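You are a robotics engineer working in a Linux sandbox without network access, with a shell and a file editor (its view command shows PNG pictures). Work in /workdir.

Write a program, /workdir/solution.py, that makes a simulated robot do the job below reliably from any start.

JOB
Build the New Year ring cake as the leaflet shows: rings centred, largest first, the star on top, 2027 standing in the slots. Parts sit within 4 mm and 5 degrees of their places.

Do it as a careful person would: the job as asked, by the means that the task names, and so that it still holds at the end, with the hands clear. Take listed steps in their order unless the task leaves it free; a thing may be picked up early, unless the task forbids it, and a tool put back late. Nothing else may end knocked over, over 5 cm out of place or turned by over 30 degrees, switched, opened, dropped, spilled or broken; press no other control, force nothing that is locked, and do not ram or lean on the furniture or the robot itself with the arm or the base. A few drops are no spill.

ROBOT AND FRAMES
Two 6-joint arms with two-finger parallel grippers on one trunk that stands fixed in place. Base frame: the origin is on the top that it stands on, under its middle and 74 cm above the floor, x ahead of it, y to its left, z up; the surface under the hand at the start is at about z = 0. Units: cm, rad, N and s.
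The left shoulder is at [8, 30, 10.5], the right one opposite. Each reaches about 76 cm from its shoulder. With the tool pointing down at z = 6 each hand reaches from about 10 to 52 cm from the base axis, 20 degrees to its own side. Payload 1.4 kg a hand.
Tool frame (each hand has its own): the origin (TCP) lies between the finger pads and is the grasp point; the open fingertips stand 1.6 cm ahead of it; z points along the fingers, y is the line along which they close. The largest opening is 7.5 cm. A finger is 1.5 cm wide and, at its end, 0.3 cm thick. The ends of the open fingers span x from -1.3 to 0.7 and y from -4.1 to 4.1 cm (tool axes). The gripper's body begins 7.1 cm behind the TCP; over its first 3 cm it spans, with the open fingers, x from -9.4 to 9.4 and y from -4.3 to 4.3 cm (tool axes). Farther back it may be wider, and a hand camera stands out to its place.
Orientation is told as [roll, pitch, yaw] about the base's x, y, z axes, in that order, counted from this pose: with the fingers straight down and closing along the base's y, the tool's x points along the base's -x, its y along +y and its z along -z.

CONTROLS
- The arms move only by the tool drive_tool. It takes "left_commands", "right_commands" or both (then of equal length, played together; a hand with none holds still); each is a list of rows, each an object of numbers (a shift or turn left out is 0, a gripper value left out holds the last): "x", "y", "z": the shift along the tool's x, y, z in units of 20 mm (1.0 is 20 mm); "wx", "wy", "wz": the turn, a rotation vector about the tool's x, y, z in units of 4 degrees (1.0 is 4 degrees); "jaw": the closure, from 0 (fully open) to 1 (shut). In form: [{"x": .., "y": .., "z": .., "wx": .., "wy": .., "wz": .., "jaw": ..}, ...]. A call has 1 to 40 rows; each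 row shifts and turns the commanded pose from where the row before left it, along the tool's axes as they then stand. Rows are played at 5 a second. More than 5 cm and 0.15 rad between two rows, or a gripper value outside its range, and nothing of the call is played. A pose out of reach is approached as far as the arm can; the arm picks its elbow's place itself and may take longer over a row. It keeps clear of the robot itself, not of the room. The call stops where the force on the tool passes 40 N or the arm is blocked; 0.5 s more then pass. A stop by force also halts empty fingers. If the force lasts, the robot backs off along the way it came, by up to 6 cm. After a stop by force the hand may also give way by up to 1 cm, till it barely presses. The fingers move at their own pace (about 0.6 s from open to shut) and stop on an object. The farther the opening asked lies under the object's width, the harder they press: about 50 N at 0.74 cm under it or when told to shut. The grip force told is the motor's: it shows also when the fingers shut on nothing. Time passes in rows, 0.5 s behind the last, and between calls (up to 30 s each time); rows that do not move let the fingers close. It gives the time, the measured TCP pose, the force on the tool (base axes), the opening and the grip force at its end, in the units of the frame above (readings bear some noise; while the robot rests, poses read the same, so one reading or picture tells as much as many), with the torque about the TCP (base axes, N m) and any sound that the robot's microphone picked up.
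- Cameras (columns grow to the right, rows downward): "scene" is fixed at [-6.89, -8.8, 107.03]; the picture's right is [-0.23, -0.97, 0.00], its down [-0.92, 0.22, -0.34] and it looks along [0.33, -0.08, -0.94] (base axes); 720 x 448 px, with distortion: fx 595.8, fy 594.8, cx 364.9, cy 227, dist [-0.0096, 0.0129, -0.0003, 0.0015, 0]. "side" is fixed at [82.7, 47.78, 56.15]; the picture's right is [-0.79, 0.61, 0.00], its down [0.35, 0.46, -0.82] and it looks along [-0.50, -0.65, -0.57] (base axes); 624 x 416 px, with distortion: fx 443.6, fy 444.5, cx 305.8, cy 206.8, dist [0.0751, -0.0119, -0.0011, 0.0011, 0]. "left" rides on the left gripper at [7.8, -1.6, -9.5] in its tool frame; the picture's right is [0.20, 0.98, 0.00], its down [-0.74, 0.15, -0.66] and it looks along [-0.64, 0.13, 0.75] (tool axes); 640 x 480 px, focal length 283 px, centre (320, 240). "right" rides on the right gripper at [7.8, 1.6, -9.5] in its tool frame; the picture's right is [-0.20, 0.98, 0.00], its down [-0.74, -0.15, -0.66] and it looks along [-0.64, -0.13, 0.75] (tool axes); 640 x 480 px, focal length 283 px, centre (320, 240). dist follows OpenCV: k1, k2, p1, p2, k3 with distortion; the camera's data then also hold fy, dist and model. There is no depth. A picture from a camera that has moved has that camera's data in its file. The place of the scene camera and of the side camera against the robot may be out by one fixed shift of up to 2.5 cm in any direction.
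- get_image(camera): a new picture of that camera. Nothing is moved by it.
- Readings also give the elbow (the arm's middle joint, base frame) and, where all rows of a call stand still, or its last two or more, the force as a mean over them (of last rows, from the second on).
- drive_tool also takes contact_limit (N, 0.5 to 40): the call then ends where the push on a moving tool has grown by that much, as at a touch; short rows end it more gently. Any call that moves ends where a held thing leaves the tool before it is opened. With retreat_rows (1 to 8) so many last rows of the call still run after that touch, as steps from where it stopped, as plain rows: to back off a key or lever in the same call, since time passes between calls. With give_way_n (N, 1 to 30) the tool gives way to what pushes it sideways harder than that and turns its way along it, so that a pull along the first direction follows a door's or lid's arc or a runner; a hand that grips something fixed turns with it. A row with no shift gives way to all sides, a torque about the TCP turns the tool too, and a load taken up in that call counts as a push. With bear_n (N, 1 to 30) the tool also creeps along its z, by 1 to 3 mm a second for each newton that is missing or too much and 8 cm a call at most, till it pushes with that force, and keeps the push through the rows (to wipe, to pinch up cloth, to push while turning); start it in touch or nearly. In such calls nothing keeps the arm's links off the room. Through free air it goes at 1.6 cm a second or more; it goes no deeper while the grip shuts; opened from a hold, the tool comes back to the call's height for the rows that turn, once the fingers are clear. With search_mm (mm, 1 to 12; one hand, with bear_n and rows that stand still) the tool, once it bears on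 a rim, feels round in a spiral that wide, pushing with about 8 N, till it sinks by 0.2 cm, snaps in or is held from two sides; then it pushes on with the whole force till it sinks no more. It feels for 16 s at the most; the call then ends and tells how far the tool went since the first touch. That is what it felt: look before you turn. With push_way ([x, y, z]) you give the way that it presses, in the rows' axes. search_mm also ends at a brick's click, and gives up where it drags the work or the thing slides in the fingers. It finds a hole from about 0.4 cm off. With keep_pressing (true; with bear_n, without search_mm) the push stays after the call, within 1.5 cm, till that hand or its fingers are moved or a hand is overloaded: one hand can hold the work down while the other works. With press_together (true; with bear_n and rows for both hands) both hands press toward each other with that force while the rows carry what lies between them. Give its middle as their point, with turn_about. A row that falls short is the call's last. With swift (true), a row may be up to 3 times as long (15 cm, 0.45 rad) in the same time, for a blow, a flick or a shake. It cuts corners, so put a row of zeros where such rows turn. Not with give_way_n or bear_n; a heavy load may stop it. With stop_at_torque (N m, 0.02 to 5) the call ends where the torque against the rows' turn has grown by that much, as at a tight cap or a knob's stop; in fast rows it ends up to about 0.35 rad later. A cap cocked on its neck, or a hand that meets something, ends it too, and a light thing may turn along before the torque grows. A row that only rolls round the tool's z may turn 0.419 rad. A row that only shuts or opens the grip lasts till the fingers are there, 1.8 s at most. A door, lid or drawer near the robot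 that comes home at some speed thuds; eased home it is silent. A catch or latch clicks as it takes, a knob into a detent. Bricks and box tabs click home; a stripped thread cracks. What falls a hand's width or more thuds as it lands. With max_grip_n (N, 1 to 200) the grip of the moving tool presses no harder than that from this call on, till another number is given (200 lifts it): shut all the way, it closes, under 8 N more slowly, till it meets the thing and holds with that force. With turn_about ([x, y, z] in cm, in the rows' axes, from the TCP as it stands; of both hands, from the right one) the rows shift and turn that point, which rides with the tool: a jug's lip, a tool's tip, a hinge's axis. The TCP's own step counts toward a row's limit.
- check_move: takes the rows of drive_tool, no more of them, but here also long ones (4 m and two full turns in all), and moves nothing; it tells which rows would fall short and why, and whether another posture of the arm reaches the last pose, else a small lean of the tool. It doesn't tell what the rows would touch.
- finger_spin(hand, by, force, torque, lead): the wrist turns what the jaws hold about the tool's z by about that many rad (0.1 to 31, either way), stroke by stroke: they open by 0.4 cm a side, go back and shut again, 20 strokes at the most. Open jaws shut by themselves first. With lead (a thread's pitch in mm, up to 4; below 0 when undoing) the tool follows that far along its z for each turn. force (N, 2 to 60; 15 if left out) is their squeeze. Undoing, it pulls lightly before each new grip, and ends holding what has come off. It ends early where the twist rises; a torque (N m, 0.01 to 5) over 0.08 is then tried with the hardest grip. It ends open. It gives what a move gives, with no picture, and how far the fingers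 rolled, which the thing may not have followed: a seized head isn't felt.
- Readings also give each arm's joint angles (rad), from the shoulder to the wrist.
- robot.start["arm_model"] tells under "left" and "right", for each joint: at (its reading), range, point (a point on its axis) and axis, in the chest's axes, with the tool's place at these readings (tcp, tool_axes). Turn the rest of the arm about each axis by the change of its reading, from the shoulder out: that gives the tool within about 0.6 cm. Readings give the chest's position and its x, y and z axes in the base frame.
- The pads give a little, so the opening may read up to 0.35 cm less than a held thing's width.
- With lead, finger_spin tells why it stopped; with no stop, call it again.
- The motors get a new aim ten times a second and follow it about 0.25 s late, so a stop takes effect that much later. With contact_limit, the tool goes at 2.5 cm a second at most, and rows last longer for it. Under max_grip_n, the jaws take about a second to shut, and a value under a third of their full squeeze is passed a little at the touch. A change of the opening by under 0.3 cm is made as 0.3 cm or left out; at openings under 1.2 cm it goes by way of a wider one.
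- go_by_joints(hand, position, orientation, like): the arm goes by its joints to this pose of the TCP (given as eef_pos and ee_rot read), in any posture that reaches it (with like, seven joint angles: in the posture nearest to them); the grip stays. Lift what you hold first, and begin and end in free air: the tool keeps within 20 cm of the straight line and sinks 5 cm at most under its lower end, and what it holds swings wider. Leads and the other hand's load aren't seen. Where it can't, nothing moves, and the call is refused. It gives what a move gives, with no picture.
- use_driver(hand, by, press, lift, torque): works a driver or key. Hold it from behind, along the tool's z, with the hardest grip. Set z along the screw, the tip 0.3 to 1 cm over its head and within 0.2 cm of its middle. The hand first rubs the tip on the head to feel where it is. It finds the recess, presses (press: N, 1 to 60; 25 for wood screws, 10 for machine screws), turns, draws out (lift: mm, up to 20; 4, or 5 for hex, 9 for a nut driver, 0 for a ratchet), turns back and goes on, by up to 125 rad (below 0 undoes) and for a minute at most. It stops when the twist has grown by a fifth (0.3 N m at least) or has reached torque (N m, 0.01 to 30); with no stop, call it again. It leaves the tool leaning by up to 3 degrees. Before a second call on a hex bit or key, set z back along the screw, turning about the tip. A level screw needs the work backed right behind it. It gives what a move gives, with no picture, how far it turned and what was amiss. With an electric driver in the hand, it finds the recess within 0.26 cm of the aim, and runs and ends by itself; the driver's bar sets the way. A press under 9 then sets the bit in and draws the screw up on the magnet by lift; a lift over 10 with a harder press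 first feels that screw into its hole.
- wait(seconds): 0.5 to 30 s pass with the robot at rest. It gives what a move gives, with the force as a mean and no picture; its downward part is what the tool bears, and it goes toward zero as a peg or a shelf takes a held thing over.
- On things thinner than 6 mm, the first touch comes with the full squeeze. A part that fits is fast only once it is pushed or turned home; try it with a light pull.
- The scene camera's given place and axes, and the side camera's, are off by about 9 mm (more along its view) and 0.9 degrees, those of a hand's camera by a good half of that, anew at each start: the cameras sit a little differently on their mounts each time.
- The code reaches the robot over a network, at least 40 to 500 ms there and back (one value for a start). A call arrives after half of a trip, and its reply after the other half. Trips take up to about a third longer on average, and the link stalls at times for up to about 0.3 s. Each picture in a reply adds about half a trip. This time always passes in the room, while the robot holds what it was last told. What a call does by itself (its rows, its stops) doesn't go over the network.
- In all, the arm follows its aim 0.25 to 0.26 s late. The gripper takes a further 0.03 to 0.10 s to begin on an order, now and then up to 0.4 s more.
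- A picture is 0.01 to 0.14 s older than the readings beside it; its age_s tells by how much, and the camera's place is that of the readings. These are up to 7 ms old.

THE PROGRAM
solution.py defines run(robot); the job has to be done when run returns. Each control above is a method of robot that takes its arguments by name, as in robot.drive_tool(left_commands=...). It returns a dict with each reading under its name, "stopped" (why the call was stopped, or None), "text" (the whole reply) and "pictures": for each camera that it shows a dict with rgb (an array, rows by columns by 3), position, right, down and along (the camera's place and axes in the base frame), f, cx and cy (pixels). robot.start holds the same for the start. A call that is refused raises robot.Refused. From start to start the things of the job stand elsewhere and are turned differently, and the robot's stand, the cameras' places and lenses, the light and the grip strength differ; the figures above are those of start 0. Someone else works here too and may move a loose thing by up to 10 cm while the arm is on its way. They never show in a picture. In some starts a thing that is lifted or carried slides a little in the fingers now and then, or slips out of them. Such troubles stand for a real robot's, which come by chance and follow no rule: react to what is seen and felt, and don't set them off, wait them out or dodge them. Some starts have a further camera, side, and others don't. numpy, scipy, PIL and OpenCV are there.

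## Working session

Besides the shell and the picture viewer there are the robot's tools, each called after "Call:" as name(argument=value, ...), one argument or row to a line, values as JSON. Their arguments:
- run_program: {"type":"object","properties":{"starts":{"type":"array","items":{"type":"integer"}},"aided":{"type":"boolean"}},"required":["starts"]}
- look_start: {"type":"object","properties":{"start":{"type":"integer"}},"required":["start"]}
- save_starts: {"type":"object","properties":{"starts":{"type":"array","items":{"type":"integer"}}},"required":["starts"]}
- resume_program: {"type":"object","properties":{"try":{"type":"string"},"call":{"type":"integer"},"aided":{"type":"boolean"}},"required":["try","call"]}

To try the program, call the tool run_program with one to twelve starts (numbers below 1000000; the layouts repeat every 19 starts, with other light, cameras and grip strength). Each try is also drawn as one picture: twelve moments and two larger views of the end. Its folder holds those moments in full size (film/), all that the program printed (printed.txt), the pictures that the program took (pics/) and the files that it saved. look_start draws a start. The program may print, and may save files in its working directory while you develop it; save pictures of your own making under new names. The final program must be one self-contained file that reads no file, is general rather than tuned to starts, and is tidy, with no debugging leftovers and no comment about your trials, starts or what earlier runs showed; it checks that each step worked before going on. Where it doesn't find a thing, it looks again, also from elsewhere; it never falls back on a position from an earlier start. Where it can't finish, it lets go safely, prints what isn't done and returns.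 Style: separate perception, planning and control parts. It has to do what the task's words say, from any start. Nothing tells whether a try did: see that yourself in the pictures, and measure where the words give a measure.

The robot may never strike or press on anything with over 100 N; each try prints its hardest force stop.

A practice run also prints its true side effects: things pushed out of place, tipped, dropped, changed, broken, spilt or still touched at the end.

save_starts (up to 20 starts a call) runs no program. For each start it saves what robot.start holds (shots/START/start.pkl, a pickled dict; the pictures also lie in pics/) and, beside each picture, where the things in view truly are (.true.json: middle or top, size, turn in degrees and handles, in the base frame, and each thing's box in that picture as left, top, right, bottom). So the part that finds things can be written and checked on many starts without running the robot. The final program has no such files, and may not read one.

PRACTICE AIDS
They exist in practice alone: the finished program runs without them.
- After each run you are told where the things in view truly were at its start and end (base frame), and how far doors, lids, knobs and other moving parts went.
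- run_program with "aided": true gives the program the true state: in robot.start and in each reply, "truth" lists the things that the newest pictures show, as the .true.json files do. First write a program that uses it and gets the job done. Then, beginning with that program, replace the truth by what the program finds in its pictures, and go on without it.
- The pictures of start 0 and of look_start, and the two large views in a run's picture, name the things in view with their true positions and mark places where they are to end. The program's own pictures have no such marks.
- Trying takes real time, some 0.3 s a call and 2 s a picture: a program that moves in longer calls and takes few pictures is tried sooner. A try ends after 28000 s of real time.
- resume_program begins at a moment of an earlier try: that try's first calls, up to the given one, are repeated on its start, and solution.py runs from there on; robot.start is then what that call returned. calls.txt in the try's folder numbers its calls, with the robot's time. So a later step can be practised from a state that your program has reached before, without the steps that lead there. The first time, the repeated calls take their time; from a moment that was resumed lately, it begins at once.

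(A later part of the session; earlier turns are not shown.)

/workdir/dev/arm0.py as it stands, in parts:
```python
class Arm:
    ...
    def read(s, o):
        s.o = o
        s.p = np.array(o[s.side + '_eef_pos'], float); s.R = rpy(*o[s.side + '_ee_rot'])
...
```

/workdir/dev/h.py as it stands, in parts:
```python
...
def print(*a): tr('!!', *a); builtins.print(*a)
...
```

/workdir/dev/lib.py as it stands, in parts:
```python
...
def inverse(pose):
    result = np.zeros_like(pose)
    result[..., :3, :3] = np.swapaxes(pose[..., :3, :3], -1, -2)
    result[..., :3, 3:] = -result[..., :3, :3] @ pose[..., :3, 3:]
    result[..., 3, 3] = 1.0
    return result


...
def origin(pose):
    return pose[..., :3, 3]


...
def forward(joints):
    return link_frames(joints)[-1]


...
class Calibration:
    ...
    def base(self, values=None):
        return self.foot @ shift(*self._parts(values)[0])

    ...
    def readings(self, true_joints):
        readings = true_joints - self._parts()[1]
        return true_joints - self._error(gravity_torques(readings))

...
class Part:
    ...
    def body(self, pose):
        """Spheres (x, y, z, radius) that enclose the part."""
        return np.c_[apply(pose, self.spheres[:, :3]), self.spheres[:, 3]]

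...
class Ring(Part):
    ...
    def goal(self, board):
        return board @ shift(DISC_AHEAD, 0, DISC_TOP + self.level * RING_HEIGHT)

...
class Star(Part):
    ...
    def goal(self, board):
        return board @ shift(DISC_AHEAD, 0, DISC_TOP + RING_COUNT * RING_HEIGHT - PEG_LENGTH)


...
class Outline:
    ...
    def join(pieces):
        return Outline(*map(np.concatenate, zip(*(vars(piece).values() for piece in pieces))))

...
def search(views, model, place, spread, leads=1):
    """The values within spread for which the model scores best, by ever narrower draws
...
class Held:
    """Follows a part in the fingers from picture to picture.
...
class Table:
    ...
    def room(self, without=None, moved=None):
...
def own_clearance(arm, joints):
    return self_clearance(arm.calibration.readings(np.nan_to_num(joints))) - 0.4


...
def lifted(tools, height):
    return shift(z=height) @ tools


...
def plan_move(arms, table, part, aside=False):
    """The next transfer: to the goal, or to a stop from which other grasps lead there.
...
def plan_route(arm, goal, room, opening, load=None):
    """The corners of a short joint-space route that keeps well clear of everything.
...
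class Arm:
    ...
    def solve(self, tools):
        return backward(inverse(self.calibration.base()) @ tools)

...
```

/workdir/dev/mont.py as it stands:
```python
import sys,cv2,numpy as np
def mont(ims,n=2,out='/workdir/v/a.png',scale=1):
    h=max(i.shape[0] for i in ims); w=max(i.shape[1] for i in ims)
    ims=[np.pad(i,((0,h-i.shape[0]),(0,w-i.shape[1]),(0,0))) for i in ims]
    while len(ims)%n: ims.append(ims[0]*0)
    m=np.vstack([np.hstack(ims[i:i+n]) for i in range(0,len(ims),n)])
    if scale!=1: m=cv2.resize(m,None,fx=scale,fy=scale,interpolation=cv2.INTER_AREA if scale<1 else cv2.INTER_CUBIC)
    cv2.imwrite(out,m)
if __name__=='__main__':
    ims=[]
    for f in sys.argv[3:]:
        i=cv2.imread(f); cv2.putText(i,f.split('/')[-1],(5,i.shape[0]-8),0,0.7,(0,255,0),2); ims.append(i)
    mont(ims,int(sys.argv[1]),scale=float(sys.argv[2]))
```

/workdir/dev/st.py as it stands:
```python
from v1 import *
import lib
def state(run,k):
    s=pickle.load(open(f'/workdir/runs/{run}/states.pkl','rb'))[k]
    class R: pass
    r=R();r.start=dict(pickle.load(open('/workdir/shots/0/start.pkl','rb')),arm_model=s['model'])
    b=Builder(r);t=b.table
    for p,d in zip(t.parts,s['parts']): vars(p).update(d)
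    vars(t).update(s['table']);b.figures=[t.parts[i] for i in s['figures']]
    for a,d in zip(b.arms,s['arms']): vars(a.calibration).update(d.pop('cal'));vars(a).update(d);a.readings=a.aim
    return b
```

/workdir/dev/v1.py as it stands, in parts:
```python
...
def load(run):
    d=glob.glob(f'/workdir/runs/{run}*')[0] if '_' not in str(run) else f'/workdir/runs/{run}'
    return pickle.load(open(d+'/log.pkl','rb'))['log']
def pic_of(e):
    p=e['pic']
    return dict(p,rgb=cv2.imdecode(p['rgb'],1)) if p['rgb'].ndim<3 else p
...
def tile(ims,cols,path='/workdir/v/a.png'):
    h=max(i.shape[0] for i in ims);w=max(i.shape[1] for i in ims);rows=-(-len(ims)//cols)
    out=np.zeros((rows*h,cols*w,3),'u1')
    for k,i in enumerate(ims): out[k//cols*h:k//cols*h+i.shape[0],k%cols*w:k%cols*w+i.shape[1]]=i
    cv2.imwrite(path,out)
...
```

```bash
cd /workdir/dev; OMP_NUM_THREADS=1 python3 - <<'E'
from st import *
b=state('054_start319',16);L=load('054_start319');t=b.table
p=t.figures[3];plan=plan_move(b.arms,t,p);a=plan.arm
print(a.solve(plan.goal@plan.grasp),plan.cost)
a.readings=L[176]['q'];a.aim=a.readings
e=L[176]
h=Held(p,plan.grip,plan.grasp,plan.grasp);h.values=e['after']
tool=lifted(plan.goal@h.grasp,2.55);j=a.solve(tool);print(j)
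load_=p.body(inverse(h.grasp))
r=plan_route(a,j,t.room(p),.8,load_);print(np.array(r))
c=np.array([a.joints,*r]);d=np.linspace(c[:-1],c[1:],8,axis=1).reshape(-1,6)
print(np.c_[a.calibration.readings(d),own_clearance(a,d),origin(a.calibration.base()@forward(d))])
E
```

```text
[-0.08 -0.2   2.19  1.15  1.47 -1.65] 0.6685852895909604
[-0.09 -0.21  2.11  1.25  1.48 -1.65]
[[ 0.93 -0.48  1.87  1.47  1.51 -0.66]
 [-0.09 -0.27  1.77  1.46  1.48 -1.65]
 [-0.09 -0.21  2.11  1.25  1.48 -1.65]]
[[  0.94  -0.36   2.25   1.23   1.49  -0.58   3.08  14.3  -17.71   8.76]
 [  0.94  -0.37   2.2    1.28   1.49  -0.58   3.93  14.52 -17.41  10.36]
 [  0.94  -0.39   2.14   1.31   1.49  -0.58   4.48  14.67 -17.21  11.99]
 [  0.94  -0.41   2.08   1.36   1.49  -0.58   4.96  14.74 -17.12  13.61]
 [  0.94  -0.42   2.03   1.4    1.49  -0.58   5.38  14.74 -17.12  15.24]
 [  0.94  -0.44   1.97   1.44   1.49  -0.58   5.73  14.67 -17.22  16.85]
 [  0.94  -0.46   1.92   1.48   1.49  -0.58   6.01  14.52 -17.42  18.44]
 [  0.94  -0.47   1.86   1.53   1.49  -0.58   6.23  14.3  -17.71  20.  ]
 [  0.94  -0.47   1.86   1.53   1.49  -0.58   6.23  14.3  -17.71  20.  ]
 [  0.79  -0.44   1.85   1.52   1.49  -0.72   7.89  16.87 -19.03  20.05]
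 [  0.65  -0.41   1.83   1.52   1.48  -0.86   9.71  19.28 -20.76  20.09]
 [  0.5   -0.38   1.82   1.52   1.48  -1.    10.62  21.46 -22.89  20.12]
 [  0.36  -0.36   1.8    1.52   1.47  -1.14  11.12  23.37 -25.38  20.12]
 [  0.21  -0.33   1.79   1.52   1.47  -1.29  11.73  24.92 -28.19  20.11]
 [  0.06  -0.3    1.77   1.51   1.47  -1.43  12.43  26.07 -31.29  20.07]
 [ -0.08  -0.27   1.76   1.51   1.46  -1.57  13.18  26.77 -34.6   20.  ]
 [ -0.08  -0.27   1.76   1.51   1.46  -1.57  13.18  26.77 -34.6   20.  ]
 [ -0.08  -0.26   1.81   1.48   1.46  -1.57  12.44  26.75 -34.6   18.52]
 [ -0.08  -0.25   1.86   1.45   1.46  -1.57  11.67  26.64 -34.59  17.04]
 [ -0.08  -0.24   1.91   1.42   1.46  -1.57  10.89  26.44 -34.57  15.56]
 [ -0.08  -0.23   1.95   1.39   1.46  -1.57  10.08  26.15 -34.55  14.09]
 [ -0.08  -0.22   2.     1.37   1.46  -1.57   9.24  25.78 -34.51  12.62]
 [ -0.08  -0.21   2.05   1.34   1.46  -1.57   8.39  25.32 -34.47  11.17]
 [ -0.08  -0.2    2.1    1.31   1.46  -1.57   7.58  24.78 -34.42   9.74]]
```

```bash
cd /workdir/dev; python3 - <<'E'
from v1 import *
ims=[]
for run,idx in (('054_start316',(20,21,22)),('054_start312',(21,22,23)),('054_start319',(24,25,26))):
    L=load(run)
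    for i in idx:
        im=np.ascontiguousarray(pic_of(L[i])['rgb'][:,:,::-1]);cv2.putText(im,run[-3:]+' '+str(i),(5,20),0,.7,(0,255,255),2);ims.append(im)
tile(ims,3)
E
python3 - <<'E'
import json,glob,numpy as np
for s in range(19):
    try: f=sorted(glob.glob(f'/workdir/shots/{s}/pics/*scene*.true.json'))[0]
    except Exception: print(s,'none');continue
    T=json.load(open(f));T=T if isinstance(T,list) else T['things'] if 'things' in T else list(T.values())[0]
    B=[t for t in T if 'board' in t['name']][0];y=np.radians(B['yaw']+90);R=np.array([[np.cos(y),np.sin(y)],[-np.sin(y),np.cos(y)]])
    print(s,B['centre'][:2],B['yaw'],[(t['name'].split()[-1],(R@(np.array(t['centre'][:2])-B['centre'][:2])).round(1).tolist(),round(t['yaw']-B['yaw'])) for t in T if 'figure' in t['name'] or 'star' in t['name']])
E
```

```text
0 [41.0, -20.8] -89.0 [('topper', [-15.3, 18.9], -1), ('two', [-20.6, 3.3], 2), ('zero', [-20.2, -8.7], 2), ('two', [-20.4, -2.7], 2), ('seven', [-20.8, 9.2], 2)]
1 [40.4, -20.8] -93.0 [('topper', [-21.9, 18.5], 2), ('two', [-20.7, 2.1], 0), ('zero', [-20.8, -9.9], 0), ('two', [-20.7, -3.9], 0), ('seven', [-20.7, 8.0], 0)]
2 [36.5, 3.8] -91.0 [('topper', [-17.8, 19.3], 2), ('two', [-20.6, 2.5], -14), ('zero', [-23.5, -9.1], -14), ('two', [-22.1, -3.3], -14), ('seven', [-19.2, 8.3], -14)]
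3 [41.5, -21.0] -90.0 [('topper', [-16.0, 19.2], 0), ('two', [-22.5, 1.1], 13), ('zero', [-19.8, -10.6], 13), ('two', [-21.1, -4.7], 13), ('seven', [-23.8, 6.9], 13)]
4 [41.5, -21.0] -90.0 [('topper', [-16.4, 19.4], 0), ('two', [-19.5, 3.4], -16), ('zero', [-22.8, -8.2], -16), ('two', [-21.2, -2.3], -16), ('seven', [-17.9, 9.1], -16)]
5 [41.5, -21.0] -90.0 [('topper', [-15.6, 18.4], 2), ('two', [-19.7, 2.4], 4), ('zero', [-19.0, -9.6], 4), ('two', [-19.4, -3.5], 4), ('seven', [-20.1, 8.3], 4)]
6 [36.5, -26.0] -90.0 [('topper', [-16.3, 19.7], -2), ('two', [-17.1, 2.3], -7), ('zero', [-18.6, -9.7], -7), ('two', [-17.8, -3.7], -7), ('seven', [-16.4, 8.2], -7)]
7 [41.9, -20.5] -91.0 [('topper', [-17.0, 18.4], -1), ('two', [-23.1, 0.4], 15), ('zero', [-20.0, -11.3], 15), ('two', [-21.6, -5.5], 15), ('seven', [-24.7, 6.1], 15)]
8 [42.4, -21.4] -88.0 [('topper', [-21.0, 20.2], 0), ('two', [-20.7, 4.2], -12), ('zero', [-23.2, -7.5], -12), ('two', [-22.0, -1.6], -12), ('seven', [-19.4, 10.0], -12)]
9 [42.9, -21.2] -93.0 [('topper', [-18.4, 18.9], 2), ('two', [-20.8, 1.0], -11), ('zero', [-23.1, -10.8], -11), ('two', [-22.0, -4.9], -11), ('seven', [-19.7, 6.9], -11)]
10 [36.2, -26.0] -94.0 [('topper', [-17.5, 18.3], 2), ('two', [-18.3, 2.2], -3), ('zero', [-18.9, -9.8], -3), ('two', [-18.6, -3.8], -3), ('seven', [-18.0, 8.1], -3)]
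11 [38.2, 4.7] -90.0 [('topper', [-18.0, 19.3], -2), ('two', [-22.4, 1.9], -26), ('zero', [-27.6, -9.0], -26), ('two', [-25.0, -3.5], -26), ('seven', [-19.8, 7.2], -26)]
12 [39.7, -21.0] -92.0 [('topper', [-13.8, 18.0], 2), ('two', [-20.2, 2.5], 3), ('zero', [-19.6, -9.5], 3), ('two', [-19.9, -3.4], 3), ('seven', [-20.5, 8.5], 3)]
13 [41.5, -21.0] -90.0 [('topper', [-16.9, 19.2], 1), ('two', [-22.7, 3.3], -2), ('zero', [-23.1, -8.7], -2), ('two', [-22.9, -2.7], -2), ('seven', [-22.6, 9.2], -2)]
14 [35.7, -26.4] -91.0 [('topper', [-14.7, 19.8], 2), ('two', [-21.0, 2.8], 3), ('zero', [-20.4, -9.2], 3), ('two', [-20.7, -3.2], 3), ('seven', [-21.3, 8.7], 3)]
15 [36.5, -26.0] -90.0 [('topper', [-16.5, 19.6], -2), ('two', [-20.6, 3.2], 3), ('zero', [-20.0, -8.8], 3), ('two', [-20.3, -2.8], 3), ('seven', [-20.8, 9.1], 3)]
16 [41.5, -21.0] -90.0 [('topper', [-17.1, 19.0], 0), ('two', [-16.5, 3.6], 1), ('zero', [-16.2, -8.4], 1), ('two', [-16.4, -2.4], 1), ('seven', [-16.6, 9.6], 1)]
17 [40.6, -20.5] -91.0 [('topper', [-23.1, 18.1], 2), ('two', [-19.4, 2.8], 7), ('zero', [-17.9, -9.2], 7), ('two', [-18.6, -3.2], 7), ('seven', [-20.1, 8.7], 7)]
18 [43.2, -20.8] -90.0 [('topper', [-16.7, 18.3], 0), ('two', [-21.5, 0.5], 23), ('zero', [-16.9, -10.6], 23), ('two', [-19.2, -5.0], 23), ('seven', [-23.8, 6.0], 23)]
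```

View /workdir/v/a.png

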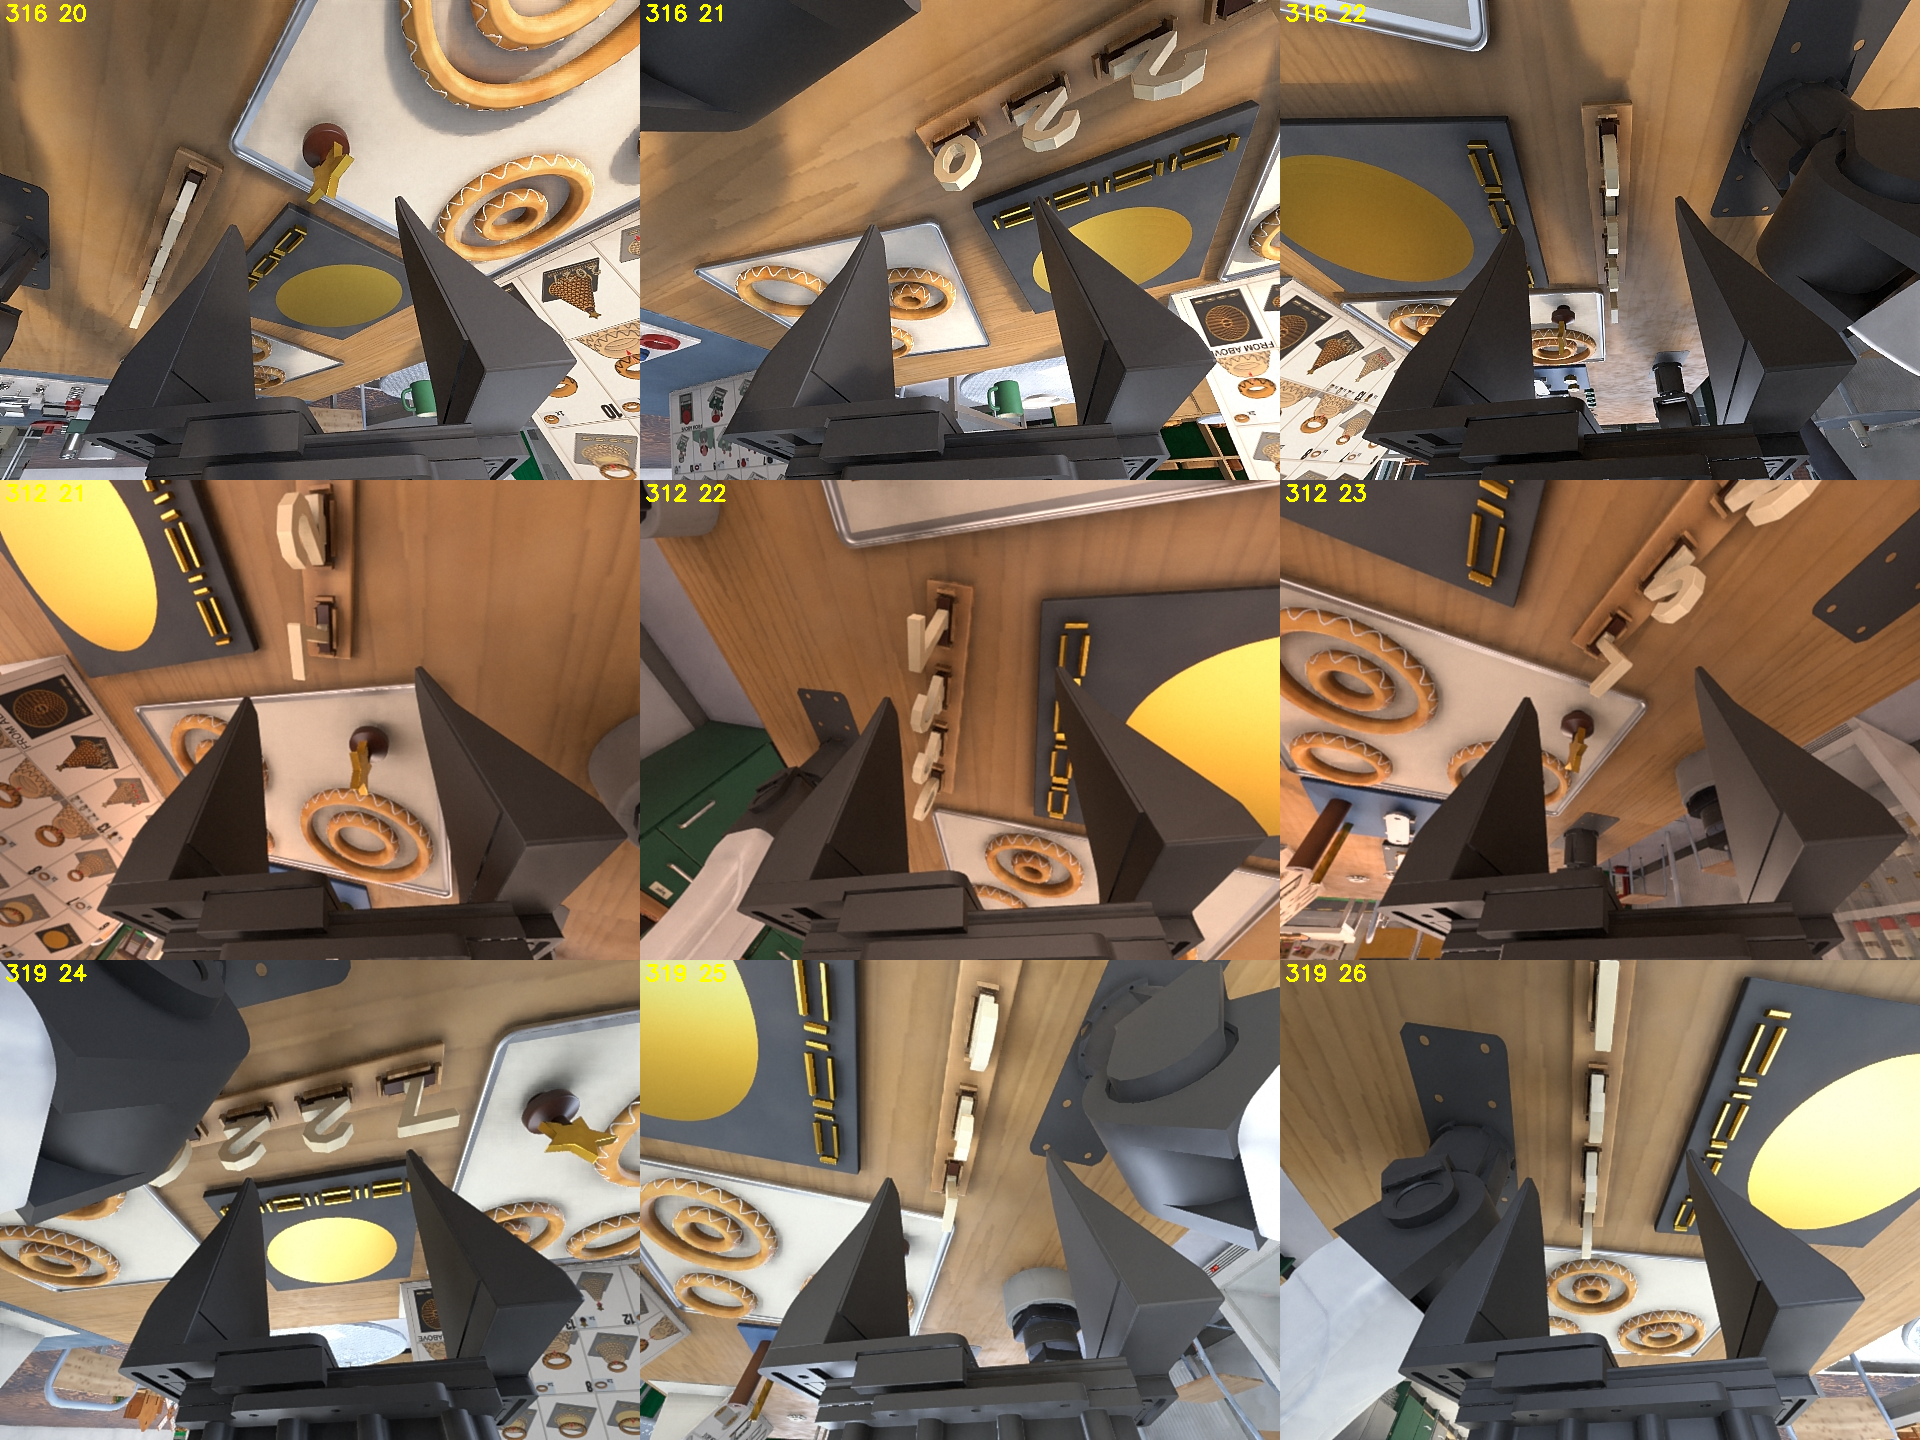

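```bash
cd /workdir/dev; sed -n 140,331p ../src/40_view.py
```

```text
    def shows(self, pixels):
        return self.nearest(self.hidden, pixels) == 0

    def hide(self, points, border=3):
        """Marks the pixels that a convex body with these corners covers."""
        hull = cv2.convexHull(np.clip(self.pixels(points), -3000, 3000).round().astype(np.int32))
        cv2.fillPoly(self.hidden, [hull], 1)
        cv2.polylines(self.hidden, [hull], True, 1, 2 * border + 1)

    def hide_hand(self, tool, opening):
        for sign, names in itertools.product((-1, 1), (
                ("tip", "nail", "knee", "heel", "back"),
                ("knee", "shoulder", "back", "root", "far root", "far shoulder"))):
            corners = np.array([FINGER[name] for name in names])
            self.hide(apply(tool, (corners + (0, opening / 2, 0)) * (1, sign, 1)))
        self.hide(apply(tool, np.stack(grid((-8.8, 0.0), (-6.5, 6.5), (-12.0, -5.4)), -1)))


@dataclass
class Outline:
    """Points on a thing's edges, the edges' directions, the way inward and each edge's kind."""

    points: np.ndarray
    along: np.ndarray
    inward: np.ndarray
    kind: np.ndarray = 0

    def __post_init__(self):
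        self.kind = np.broadcast_to(self.kind, len(self.points))

    @staticmethod
    def line(start, end, inward, count, trim=0.1, kind=0):
        start, end = np.array(start, float), np.array(end, float)
        shares = trim + (1 - 2 * trim) * (np.arange(count) + 0.5) / count
        return Outline(start + np.outer(shares, end - start),
                       np.tile(unit(end - start), (count, 1)), np.tile(inward, (count, 1)), kind)

    @staticmethod
    def join(pieces):
        return Outline(*map(np.concatenate, zip(*(vars(piece).values() for piece in pieces))))

    def __getitem__(self, chosen):
        return Outline(*(values[chosen] for values in vars(self).values()))

    def thinned(self, count):
        return self[np.linspace(0, len(self.points) - 1, min(count, len(self.points))).astype(int)]

    def seen_in(self, view, pose):
        """The pixels of the points, and unit normals there that point inward."""
        pixels = view.pixels(apply(pose, self.points))
        along = unit(view.pixels(apply(pose, self.points + 0.01 * self.along)) - pixels)
        inward = view.pixels(apply(pose, self.points + 0.01 * self.inward)) - pixels
        normals = along[:, ::-1] * (1, -1)
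        return pixels, normals * np.where((normals * inward).sum(1) < 0, -1, 1)[:, None]


def outline_in(view, model, pose):
    """What the view shows of a model's outline."""
    outline = model.outline(apply(np.linalg.inv(pose), view.eye))
    points = apply(pose, outline.points)
    return outline[view.shows(view.pixels(points)) & view.unblocked(points)]


@dataclass
class Fit:
    """A measured pose, and how many of the outline's visible points bear it out."""

    pose: np.ndarray
    values: np.ndarray
    covariance: np.ndarray = None
    count: int = 0
    share: float = 0.0
    support: float = 0.0

    @property
    def sound(self):
        return self.share > 0.55 and self.count > 25


def scan(view, image, pixels, normals, reach, margin):
    """The image along each normal, in half pixels, out to reach and a margin more."""
    offsets = np.arange(-reach - margin, reach + margin + 0.01, 0.5)
    return view.sample(image, pixels[:, None] + normals[:, None] * offsets[:, None])


def find_peaks(values):
    """For each scan, the offset (px) of its peak from its middle, and the peak's height."""
    best = values.argmax(1)
    inner = np.clip(best, 1, values.shape[1] - 2)
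    before, peak, after = (values[np.arange(len(best)), inner + k] for k in (-1, 0, 1))
    fraction = np.clip(0.5 * (before - after) / np.minimum(before - 2 * peak + after, -1e-9), -1, 1)
    return (inner + fraction - (values.shape[1] - 1) / 2) / 2, np.where(best == inner, peak, 0.0)


def find_steps(view, image, pixels, normals, reach):
    profile = scan(view, image, pixels, normals, reach, 1)
    return find_peaks(profile[:, 4:] - profile[:, :-4])


def centred(view, pixels, normals, offsets):
    """The offsets, moved to where the colour is half way between the edge's two sides."""
    colours = scan(view, view.colour, pixels + normals * offsets[:, None], normals, 2, 0)
    colours = colours - colours[:, :1]
    shares = (colours * colours[:, -1:]).sum(-1) / ((colours[:, -1:] ** 2).sum(-1) + 1e-6)
    return offsets + 2 - np.trapezoid(np.clip(shares, 0, 1), dx=0.5)


def around(pose):
    return lambda values: pose @ from_step(values)


def fit_outline(view, model, place, spread, reaches, values=None):
    """Moves a model till its outline lies on the picture's edges.

    place gives the model's pose for some values, which are expected within spread of zero.
    reaches are the distances (px) within which edges are sought, round by round.
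    """
    spread = np.asarray(spread, float)
    values = np.zeros(len(spread)) if values is None else values
    stiffness = np.diag(spread ** -2)
    for reach in reaches:
        pose = place(values)
        outline = outline_in(view, model, pose)
        if len(outline.points) < 8:
            return Fit(pose, values)
        pixels, normals = outline.seen_in(view, pose)
        offsets, found = model.edges(view, pose, outline, pixels, normals, reach)
        targets = pixels + normals * offsets[:, None]
        scale = max(model.roughness, reach / 5)
        for _ in range(4):
            poses = place(values + 1e-4 * np.eye(len(values) + 1, len(values), -1))
            errors = ((targets - view.pixels(apply(poses, outline.points))) * normals).sum(-1)
            error, slope = errors[0], (errors[0] - errors[1:]) / 1e-4
            weighted = slope * found / (1 + (error / scale) ** 2) / (2 * scale) ** 2
            information = weighted @ slope.T + stiffness
            values = values + np.linalg.solve(information, weighted @ error - stiffness @ values)
    agreeing = found & (np.abs(error) < 2 * model.roughness)
    closeness = found / (1 + (error / model.roughness / 1.5) ** 2)
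    return Fit(place(values), values, np.linalg.inv(information), agreeing.sum(), agreeing.mean(),
               closeness.sum() * closeness.mean())


def joint_score(views, model, poses, **options):
    """How well the views together show the model, at poses that are much like the first."""
    def score(view):
        outline = model.outline(apply(np.linalg.inv(poses[0]), view.eye))
        outline = outline[view.unblocked(apply(poses[0], outline.points))].thinned(130)
        return model.score(view, outline, poses, **options)

    return sum(map(score, views))


def search(views, model, place, spread, leads=1):
    """The values within spread for which the model scores best, by ever narrower draws
    about each of the best first ones."""
    def draw(best, share, count):
        drawn = best[np.arange(count) % len(best)]
        drawn = np.vstack([best, drawn + random.normal(size=drawn.shape) * spread * share])
        return drawn[np.argsort(-joint_score(views, model, place(drawn)))]

    random = np.random.default_rng(0)
    first = draw(np.zeros((1, len(spread))), 1.0, 2000)
    return [draw(draw(first[lead:4 * leads:leads], 0.35, 600)[:8], 0.12, 400)[0]
            for lead in range(leads)]


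def best_of(fits):
    return max(fits, key=lambda fit: fit.support)


def mean_shown(view, pixels, values):
    """The mean over the points in view; at least half of all points count."""
    shown = view.shows(pixels)
    return (values * shown).sum(-1) / np.maximum(shown.sum(-1), 0.5 * shown.shape[-1] + 1e-9)


def edge_match(view, outline, poses, roughly):
    """For poses that are turned alike, how well edges of the picture run along the outline."""
    _, normals = outline.seen_in(view, poses[0])
    directions = np.round(np.arctan2(normals[:, 1], normals[:, 0]) * 8 / np.pi).astype(int) % 8
    pixels = view.pixels(apply(poses, outline.points))
    return mean_shown(view, pixels, view.edge_maps[int(roughly)][(*view.indices(pixels), directions)])


def contrast(view, image, outline, poses, depth, limits=(-np.inf, np.inf)):
    """For each pose, the mean rise of the image across the outline."""
    inner, outer = (view.pixels(apply(poses, outline.points + sign * depth * outline.inward))
                    for sign in (1, -1))
    rise = np.clip(view.nearest(image, inner) - view.nearest(image, outer), *limits)
    return mean_shown(view, inner, rise * view.shows(outer))
```

```bash
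cd /workdir/dev; cat > r2.py <<'E'
import re,sys,glob,numpy as np
def vec(s): return np.array(s.split(),float)
rows=[]
for d in sorted(sum([glob.glob('/workdir/runs/%s*'%p) for p in sys.argv[1:]],[])):
    L=open(d+'/trace.txt').read().split('\n');cur=None
    for l in L:
        m=re.search(r'^ *(\d+) the (\S+) cm ring (\w+) cost (\S+) width \S+ pitch (\S+) \[(.*?)\] -> \[(.*?)\]',l)
        if m:
            cur=dict(run=d[-3:],t=int(m[1]),ring=m[2],arm=m[3][0],cost=float(m[4]),pitch=float(m[5]),a=vec(m[6]),b=vec(m[7]),z=[],x=[],errz=None,ev=[],off=None,open=[]);rows.append(cur);continue
        if ' cost ' in l or 'look_at' in l: cur=None
        if cur is None: continue
        m=re.search(r'held (\S+) (\S+)/\S+ \[(.*?)\]',l)
        if m: v=vec(m[3]);cur['z'].append(v[2]);cur['x'].append(v[0]);cur['open'].append(float(m[2]))
        m=re.search(r'rest 0.4 .* err \[(.*?)\]',l)
        if m: cur['errz']=vec(m[1])[2]
        m=re.search(r'rest 0.5 .* OFF \[(.*?)\]',l)
        if m: cur['off']=np.hypot(*vec(m[1]))
        if '!!' in l: cur['ev'].append('DROP' if 'left the tool' in l or 'not in the f' in l else l.split('Trouble: ')[-1][-25:])
import pickle;pickle.dump(rows,open('/tmp/rows.pkl','wb'))
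for r in rows:
    kind=('T' if r['a'][2]>1.1 else 'g')+('n' if np.hypot(*(r['a']-r['b'])[:2])<1 else '>')+('T' if r['b'][2]>1.1 else 'g')
    if r['ev'] or kind!='g>T' or (r['off'] or 0)>.25 or (r['z'] and min(r['z'])<-.3):
        foot=np.array([6,30 if r['arm']=='l' else -30])
        print(r['run'],r['t'],r['ring'],r['arm'],kind,'R%.0f'%np.hypot(*(r['a'][:2]-foot)),'z%.1f'%r['a'][2],'ez',r['errz'],'z',' '.join('%.0f'%(10*z) for z in r['z']),'| x',' '.join('%.0f'%(10*z) for z in r['x']),'off',r['off'] and round(r['off'],2),*r['ev'])
print(len(rows))
E
python3 r2.py 049 054
```

```text
210 265 14.8 r g>T R50 z0.4 ez 0.18 z -3 1 0 1 0 -1 | x -0 -0 1 0 2 2 off 0.07
210 527 10.0 r g>T R59 z0.4 ez 0.31 z 0 -1 -2 -3 -3 -3 | x 0 0 0 -1 -1 -1 off 0.24
210 589 10.0 r TnT R38 z8.2 ez -0.16 z -0 -0 -1 -1 | x -1 -1 -1 -1 off 0.03
211 279 14.8 r g>T R42 z0.4 ez -0.49 z 2 1 -1 -2 -4 -4 -4 -4 | x 0 0 -1 -1 -2 -2 -2 -2 off 0.26
211 349 14.8 l TnT R40 z2.6 ez -0.04 z -2 -2 -2 | x 0 0 1 off 0.16
211 457 12.4 r g>T R31 z0.4 ez -0.39 z 2 1 -2 -2 -4 -4 -5 -6 | x 1 1 1 2 1 -2 -2 -3 off 0.16
211 819 5.2 r g>T R31 z0.4 ez -0.4 z 1 1 1 1 1 1 1 | x 1 1 1 1 0 0 0 off 0.26
215 231 14.8 r g>T R55 z0.4 ez 0.27 z 1 -1 -1 -3 -5 -5 -6 | x -1 0 0 -0 2 2 2 off 0.28
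215 288 14.8 r TnT R32 z2.6 ez -0.09 z -1 -1 -1 -1 | x -0 -1 0 0 off 0.0
219 229 14.8 r g>T R53 z0.4 ez None z  | x  off None he right arm cannot reach
219 235 14.8 r T>T R54 z1.3 ez 0.56 z 1 -0 -0 -1 -2 -3 -4 | x 1 1 1 1 1 1 1 off 0.16
219 510 10.0 r TnT R36 z8.2 ez -0.08 z 1 1 2 2 2 | x 2 2 2 2 2 off 0.11
219 587 7.6 r g>T R53 z0.4 ez 1.08 z -2 -2 -1 -1 | x -0 -0 -0 -0 off None he right arm cannot reach
219 654 7.6 r TnT R35 z11.0 ez -0.62 z 2 2 2 | x 3 3 3 off 0.94  ring is not where it was
220 476 11.2 r g>T R20 z0.4 ez -0.15 z 0 0 0 0 0 1 1 1 | x -1 -1 -0 -0 -0 -0 -0 -0 off 0.36
220 547 11.2 l TnT R43 z6.8 ez -0.17 z 1 0 1 1 | x -0 -0 -0 -0 off 0.1
220 646 8.8 l g>T R20 z0.4 ez -0.24 z 1 1 2 3 | x -0 -0 1 1 off 0.32
220 687 8.8 l TnT R43 z9.6 ez -0.23 z 2 2 1 1 | x -0 -0 -0 -0 off 0.3
220 789 6.4 l g>T R34 z0.4 ez -0.36 z 1 -0 2 2 2 2 3 | x -0 1 -2 -2 -2 -2 -2 off 0.45
220 838 6.4 l TnT R44 z12.4 ez -0.16 z -1 -1 -1 | x -2 -2 -2 off 0.2
220 935 5.2 l TnT R43 z13.8 ez -0.11 z 3 3 2 2 2 2 | x 1 1 1 1 1 1 off 0.32
222 197 16.0 r g>T R48 z0.4 ez 0.17 z -1 -1 -2 | x 0 5 8 off None DROP
222 268 16.0 r gnT R38 z1.0 ez -0.02 z 3 3 2 2 | x -0 -0 -0 0 off 0.0
222 305 14.8 r g>T R51 z0.4 ez 0.02 z -3 -4 -4 -6 | x 0 -4 -6 -9 off None DROP
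222 708 14.8 r T>g R37 z2.4 ez -0.14 z -2 -3 -5 | x -2 -4 -3 off None DROP
222 783 16.0 r TnT R37 z1.5 ez -0.14 z 1 1 1 | x -1 -1 -2 off 0.22
222 907 13.6 r g>T R49 z0.4 ez 0.07 z -3 -3 -3 -3 -6 -6 | x 0 -5 -6 -6 -6 -6 off None DROP
222 1134 10.0 r g>T R61 z0.4 ez 0.15 z 0 -1 -1 -1 | x -2 -1 -1 -1 off None he right arm cannot reach
223 447 10.0 r g>T R55 z0.4 ez 0.81 z -2 -6 -6 -6 -7 | x -0 4 4 5 5 off None DROP
226 247 14.8 r g>T R49 z0.4 ez 0.0 z 1 -0 -0 -0 -0 | x 1 0 0 2 2 off 0.33
226 307 14.8 r TnT R38 z2.6 ez -0.14 z -2 -3 | x -1 -1 off None DROP
226 546 14.8 r T>g R38 z2.4 ez -0.23 z -2 -6 -6 | x -2 -4 -5 off None DROP
226 607 16.0 r TnT R38 z1.7 ez 0.39 z  | x  off None DROP
226 650 14.8 r g>T R49 z0.6 ez 0.01 z 1 | x -1 off None DROP
226 701 14.8 r g>T R50 z0.7 ez -0.05 z 1 | x 1 off None DROP
226 758 14.8 r g>T R49 z0.6 ez -0.09 z 1 | x -1 off None DROP
304 211 16.0 r g>T R49 z0.4 ez 0.22 z -2 -3 -4 | x 1 -1 -6 off None DROP
304 436 13.6 r g>T R51 z0.4 ez -0.03 z 1 -0 -0 -1 -3 -3 -4 -6 | x 0 0 0 2 2 2 -0 0 off 0.14
304 602 10.0 r g>T R63 z0.4 ez 0.21 z 0 -3 -3 -3 -4 -4 -5 -5 | x 1 1 1 1 1 1 1 1 off 0.14
307 291 16.0 r g>T R49 z0.4 ez 0.28 z -1 -1 -0 -1 -2 -2 -3 -4 | x -0 2 -1 -1 -1 -1 -1 -1 off 0.14
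307 565 10.0 r g>T R64 z0.4 ez 0.25 z  | x  off None n beside the 10.0 cm ring
307 602 10.0 l g>g R46 z0.7 ez -0.34 z -0 -2 -3 -3 -2 | x -0 -0 -0 -0 -0 off 32.87
307 821 5.2 r g>T R32 z0.4 ez -0.05 z 1 1 1 1 | x -1 -1 -1 -1 off 0.36
307 855 5.2 r TnT R41 z13.8 ez -0.15 z  | x  off None DROP
307 912 5.2 r TnT R41 z13.8 ez -0.17 z -1 -1 -1 -1 | x -0 -0 -0 -0 off 0.0
309 500 10.0 r g>T R65 z0.4 ez 0.44 z  | x  off None e is now the measured one
309 522 10.0 r g>T R65 z0.8 ez 0.3 z 0 -2 | x -2 1 off None DROP
309 718 7.6 r g>T R47 z0.4 ez 0.02 z 2 2 | x -0 0 off None DROP
309 1255 5.2 r TnT R41 z13.8 ez -0.19 z -1 -1 -1 | x 1 1 1 off 0.14
313 191 16.0 r g>T R50 z0.4 ez 0.74 z -1 -4 | x 1 -2 off None DROP
313 243 16.0 r T>T R52 z1.9 ez 0.32 z 1 0 0 -1 -2 | x -1 -2 -2 -2 -2 off 0.2
313 297 14.8 r g>T R54 z0.4 ez -0.06 z 1 -1 -1 -3 -4 -4 -5 -5 | x -0 1 1 2 0 0 0 0 off 1.67
313 389 14.8 r T>T R40 z2.6 ez 0.01 z -2 -2 -2 -4 | x 1 4 5 4 off None DROP
313 688 12.4 r T>g R41 z5.4 ez -0.05 z 1 0 0 -0 -0 -0 -0 -0 | x 2 1 1 1 1 1 1 1 off 25.53
313 783 13.6 r T>g R41 z4.0 ez -0.12 z -2 | x 1 off None DROP
313 888 13.6 r T>g R42 z3.8 ez -0.1 z -4 | x 4 off None DROP
313 967 13.6 r T>g R42 z4.0 ez -0.05 z -4 | x 0 off None DROP
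313 1071 13.6 r T>g R44 z3.6 ez -0.02 z -2 -3 -7 | x -0 -2 -2 off None DROP
313 1133 14.8 r TnT R40 z2.6 ez 0.0 z -4 -4 -4 -4 -5 -5 | x 7 7 7 7 7 7 off 0.07
313 1348 11.2 r g>T R42 z0.4 ez 0.24 z  | x  off None  ring is not where it was
313 1377 11.2 r g>T R44 z0.4 ez 0.1 z 1 1 1 1 -0 -0 | x 1 0 0 0 0 0 off 0.13  ring is not where it was
314 240 14.8 r g>T R52 z0.4 ez 0.24 z 1 -0 -0 -1 -3 -4 -4 -4 | x -1 -3 -3 -2 -0 -0 -0 0 off 0.29
314 296 14.8 r TnT R33 z2.6 ez -0.15 z -3 -3 -4 -4 -4 -4 | x 0 0 1 1 1 0 off 0.13
314 655 5.2 r g>T R34 z0.4 ez -0.05 z 2 -0 1 2 2 2 2 | x -1 0 -1 -1 -1 -2 -2 off 0.54
314 700 5.2 r TnT R34 z13.8 ez -0.11 z -0 -0 -0 -0 | x -1 -1 -1 -1 off 0.11
315 237 14.8 r g>T R40 z0.4 ez -0.28 z 0 -0 0 -1 -2 -2 -3 | x -1 -1 -1 -1 -1 -1 -1 off 0.3
315 308 14.8 l TnT R44 z2.6 ez -0.18 z  | x  off None DROP
315 406 14.8 l TnT R44 z2.6 ez -0.11 z -1 -1 -2 -2 -3 | x 2 2 1 1 1 off 0.14
315 450 13.6 l g>T R36 z0.4 ez -0.33 z 1 1 1 0 0 0 -0 -1 | x -1 -1 1 0 0 0 1 -0 off 0.32
315 573 13.6 l TnT R45 z4.0 ez -0.23 z -2 -2 -3 -3 | x 1 1 1 2 off None DROP
315 782 13.6 l T>g R45 z3.7 ez -0.23 z -2 | x 2 off None DROP
315 912 13.6 l T>g R44 z3.8 ez -0.15 z -2 -2 -3 -4 -4 | x 1 1 1 1 1 off 22.3
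315 1016 14.8 l TnT R45 z2.6 ez -0.15 z 3 3 2 2 | x 2 2 1 1 off 0.1
315 1338 10.0 l g>T R41 z0.4 ez 0.01 z  | x  off None  ring is not where it was
315 1579 5.2 r g>T R29 z0.4 ez -0.36 z 0 0 0 0 | x -1 -1 -1 -1 off 0.28
315 1687 5.2 l TnT R44 z13.8 ez -0.19 z -1 -1 -1 | x -2 -2 -2 off 0.42
315 1726 5.2 l TnT R45 z13.8 ez -0.23 z 0 0 0 0 | x -0 -0 -0 0 off 0.14
316 237 14.8 r g>T R55 z0.4 ez -0.07 z 0 -0 -0 -1 -3 -3 -5 -6 | x -2 -2 -2 -2 -4 -4 -5 -5 off 0.2
316 312 14.8 r TnT R40 z2.6 ez -0.14 z -4 -4 | x -3 -3 off None DROP
316 415 13.6 r g>T R54 z0.4 ez -0.02 z 0 -1 -1 -3 -5 -5 -6 -6 | x 0 -0 -0 -0 1 3 3 4 off 0.28
316 516 13.6 r T>g R41 z4.0 ez -0.11 z -2 -2 -2 -3 -3 -4 -4 | x 3 4 4 4 4 4 4 off 22.6
316 600 14.8 r TnT R41 z2.4 ez -0.19 z -1 -1 -1 -1 | x 1 1 1 1 off 0.09
316 871 11.2 r T>g R41 z6.8 ez -0.16 z -0 -0 -0 -1 -2 -2 | x -3 -2 -3 -2 -3 -2 off 36.19
316 954 12.4 r TnT R41 z5.4 ez -0.21 z  | x  off None s too much in the fingers
316 1018 12.4 r TnT R41 z5.4 ez -0.1 z -0 -0 -0 -1 -1 | x 0 0 1 0 0 off 0.09
316 1144 10.0 r g>T R65 z0.4 ez 0.01 z 0 -1 -1 -5 -5 -5 -6 | x -1 4 4 3 3 3 2 off 0.09
319 467 14.8 r g>T R40 z0.4 ez 0.02 z -2 -3 -3 -3 -4 -5 -5 | x -0 -2 -2 -2 -2 -2 -2 off 0.0
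319 666 10.0 r g>T R55 z0.4 ez 0.39 z -1 -3 -3 -4 -5 -6 -6 | x -1 -1 -1 2 6 6 6 off 0.1
320 176 16.0 r g>T R48 z0.4 ez 0.43 z 0 -1 -3 | x 2 -0 4 off None DROP
320 237 16.0 r TnT R40 z1.3 ez -0.05 z 3 3 2 2 1 1 | x -1 -1 -0 -0 -1 -1 off 0.22
320 275 16.0 r TnT R39 z1.2 ez -0.02 z 3 3 2 2 2 2 | x -2 -1 -1 -1 -1 -1 off 0.22
320 308 14.8 r g>T R51 z0.4 ez 0.12 z 1 0 0 0 -0 | x 0 0 0 1 1 off 0.36
320 357 14.8 r TnT R39 z2.6 ez -0.15 z 0 0 -0 -1 | x 0 0 0 0 off 0.1
320 501 11.2 r g>T R40 z0.4 ez 0.45 z  | x  off None  ring is not where it was
320 582 10.0 r g>T R62 z0.4 ez 0.48 z -0 -3 | x -2 -0 off None DROP
320 632 10.0 r g>T R58 z0.7 ez 0.25 z 1 -0 -1 -2 -3 -3 | x 0 0 0 -1 -1 -1 off 0.1
322 198 16.0 r g>T R48 z0.4 ez 0.4 z 1 -1 -1 -1 -2 -3 -4 | x 1 1 -0 -1 -1 -1 -1 off 0.14
322 261 14.8 r g>T R55 z0.4 ez 0.1 z 0 -1 -1 -3 -4 -4 | x 2 1 1 2 2 2 off 0.22
322 323 13.6 r g>T R51 z0.4 ez 0.3 z  | x  off None n beside the 13.6 cm ring
322 350 13.6 r g>T R52 z0.7 ez 0.2 z 1 -1 -1 -2 -4 -4 -5 | x 0 0 0 -1 -0 -0 -0 off 0.22
322 526 10.0 r g>T R63 z0.4 ez 0.77 z -0 -4 | x -1 -2 off None DROP
322 577 10.0 r g>T R63 z1.1 ez 0.49 z -0 -6 -8 | x -0 -3 -1 off None DROP
322 701 10.0 r T>g R41 z8.1 ez -0.03 z 1 -4 | x -0 5 off None DROP
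322 796 11.2 r TnT R41 z6.8 ez -0.04 z -1 -1 -1 -1 -1 | x 2 2 2 2 2 off 0.0
322 841 10.0 r T>T R43 z1.5 ez -0.13 z -1 -2 -2 -2 -2 | x 1 0 0 0 0 off 0.4
322 887 10.0 r TnT R42 z8.2 ez -0.11 z -2 -2 -3 | x 2 2 2 off 0.94
322 929 10.0 r TnT R42 z8.2 ez -0.17 z  | x  off None s too much in the fingers
254
```

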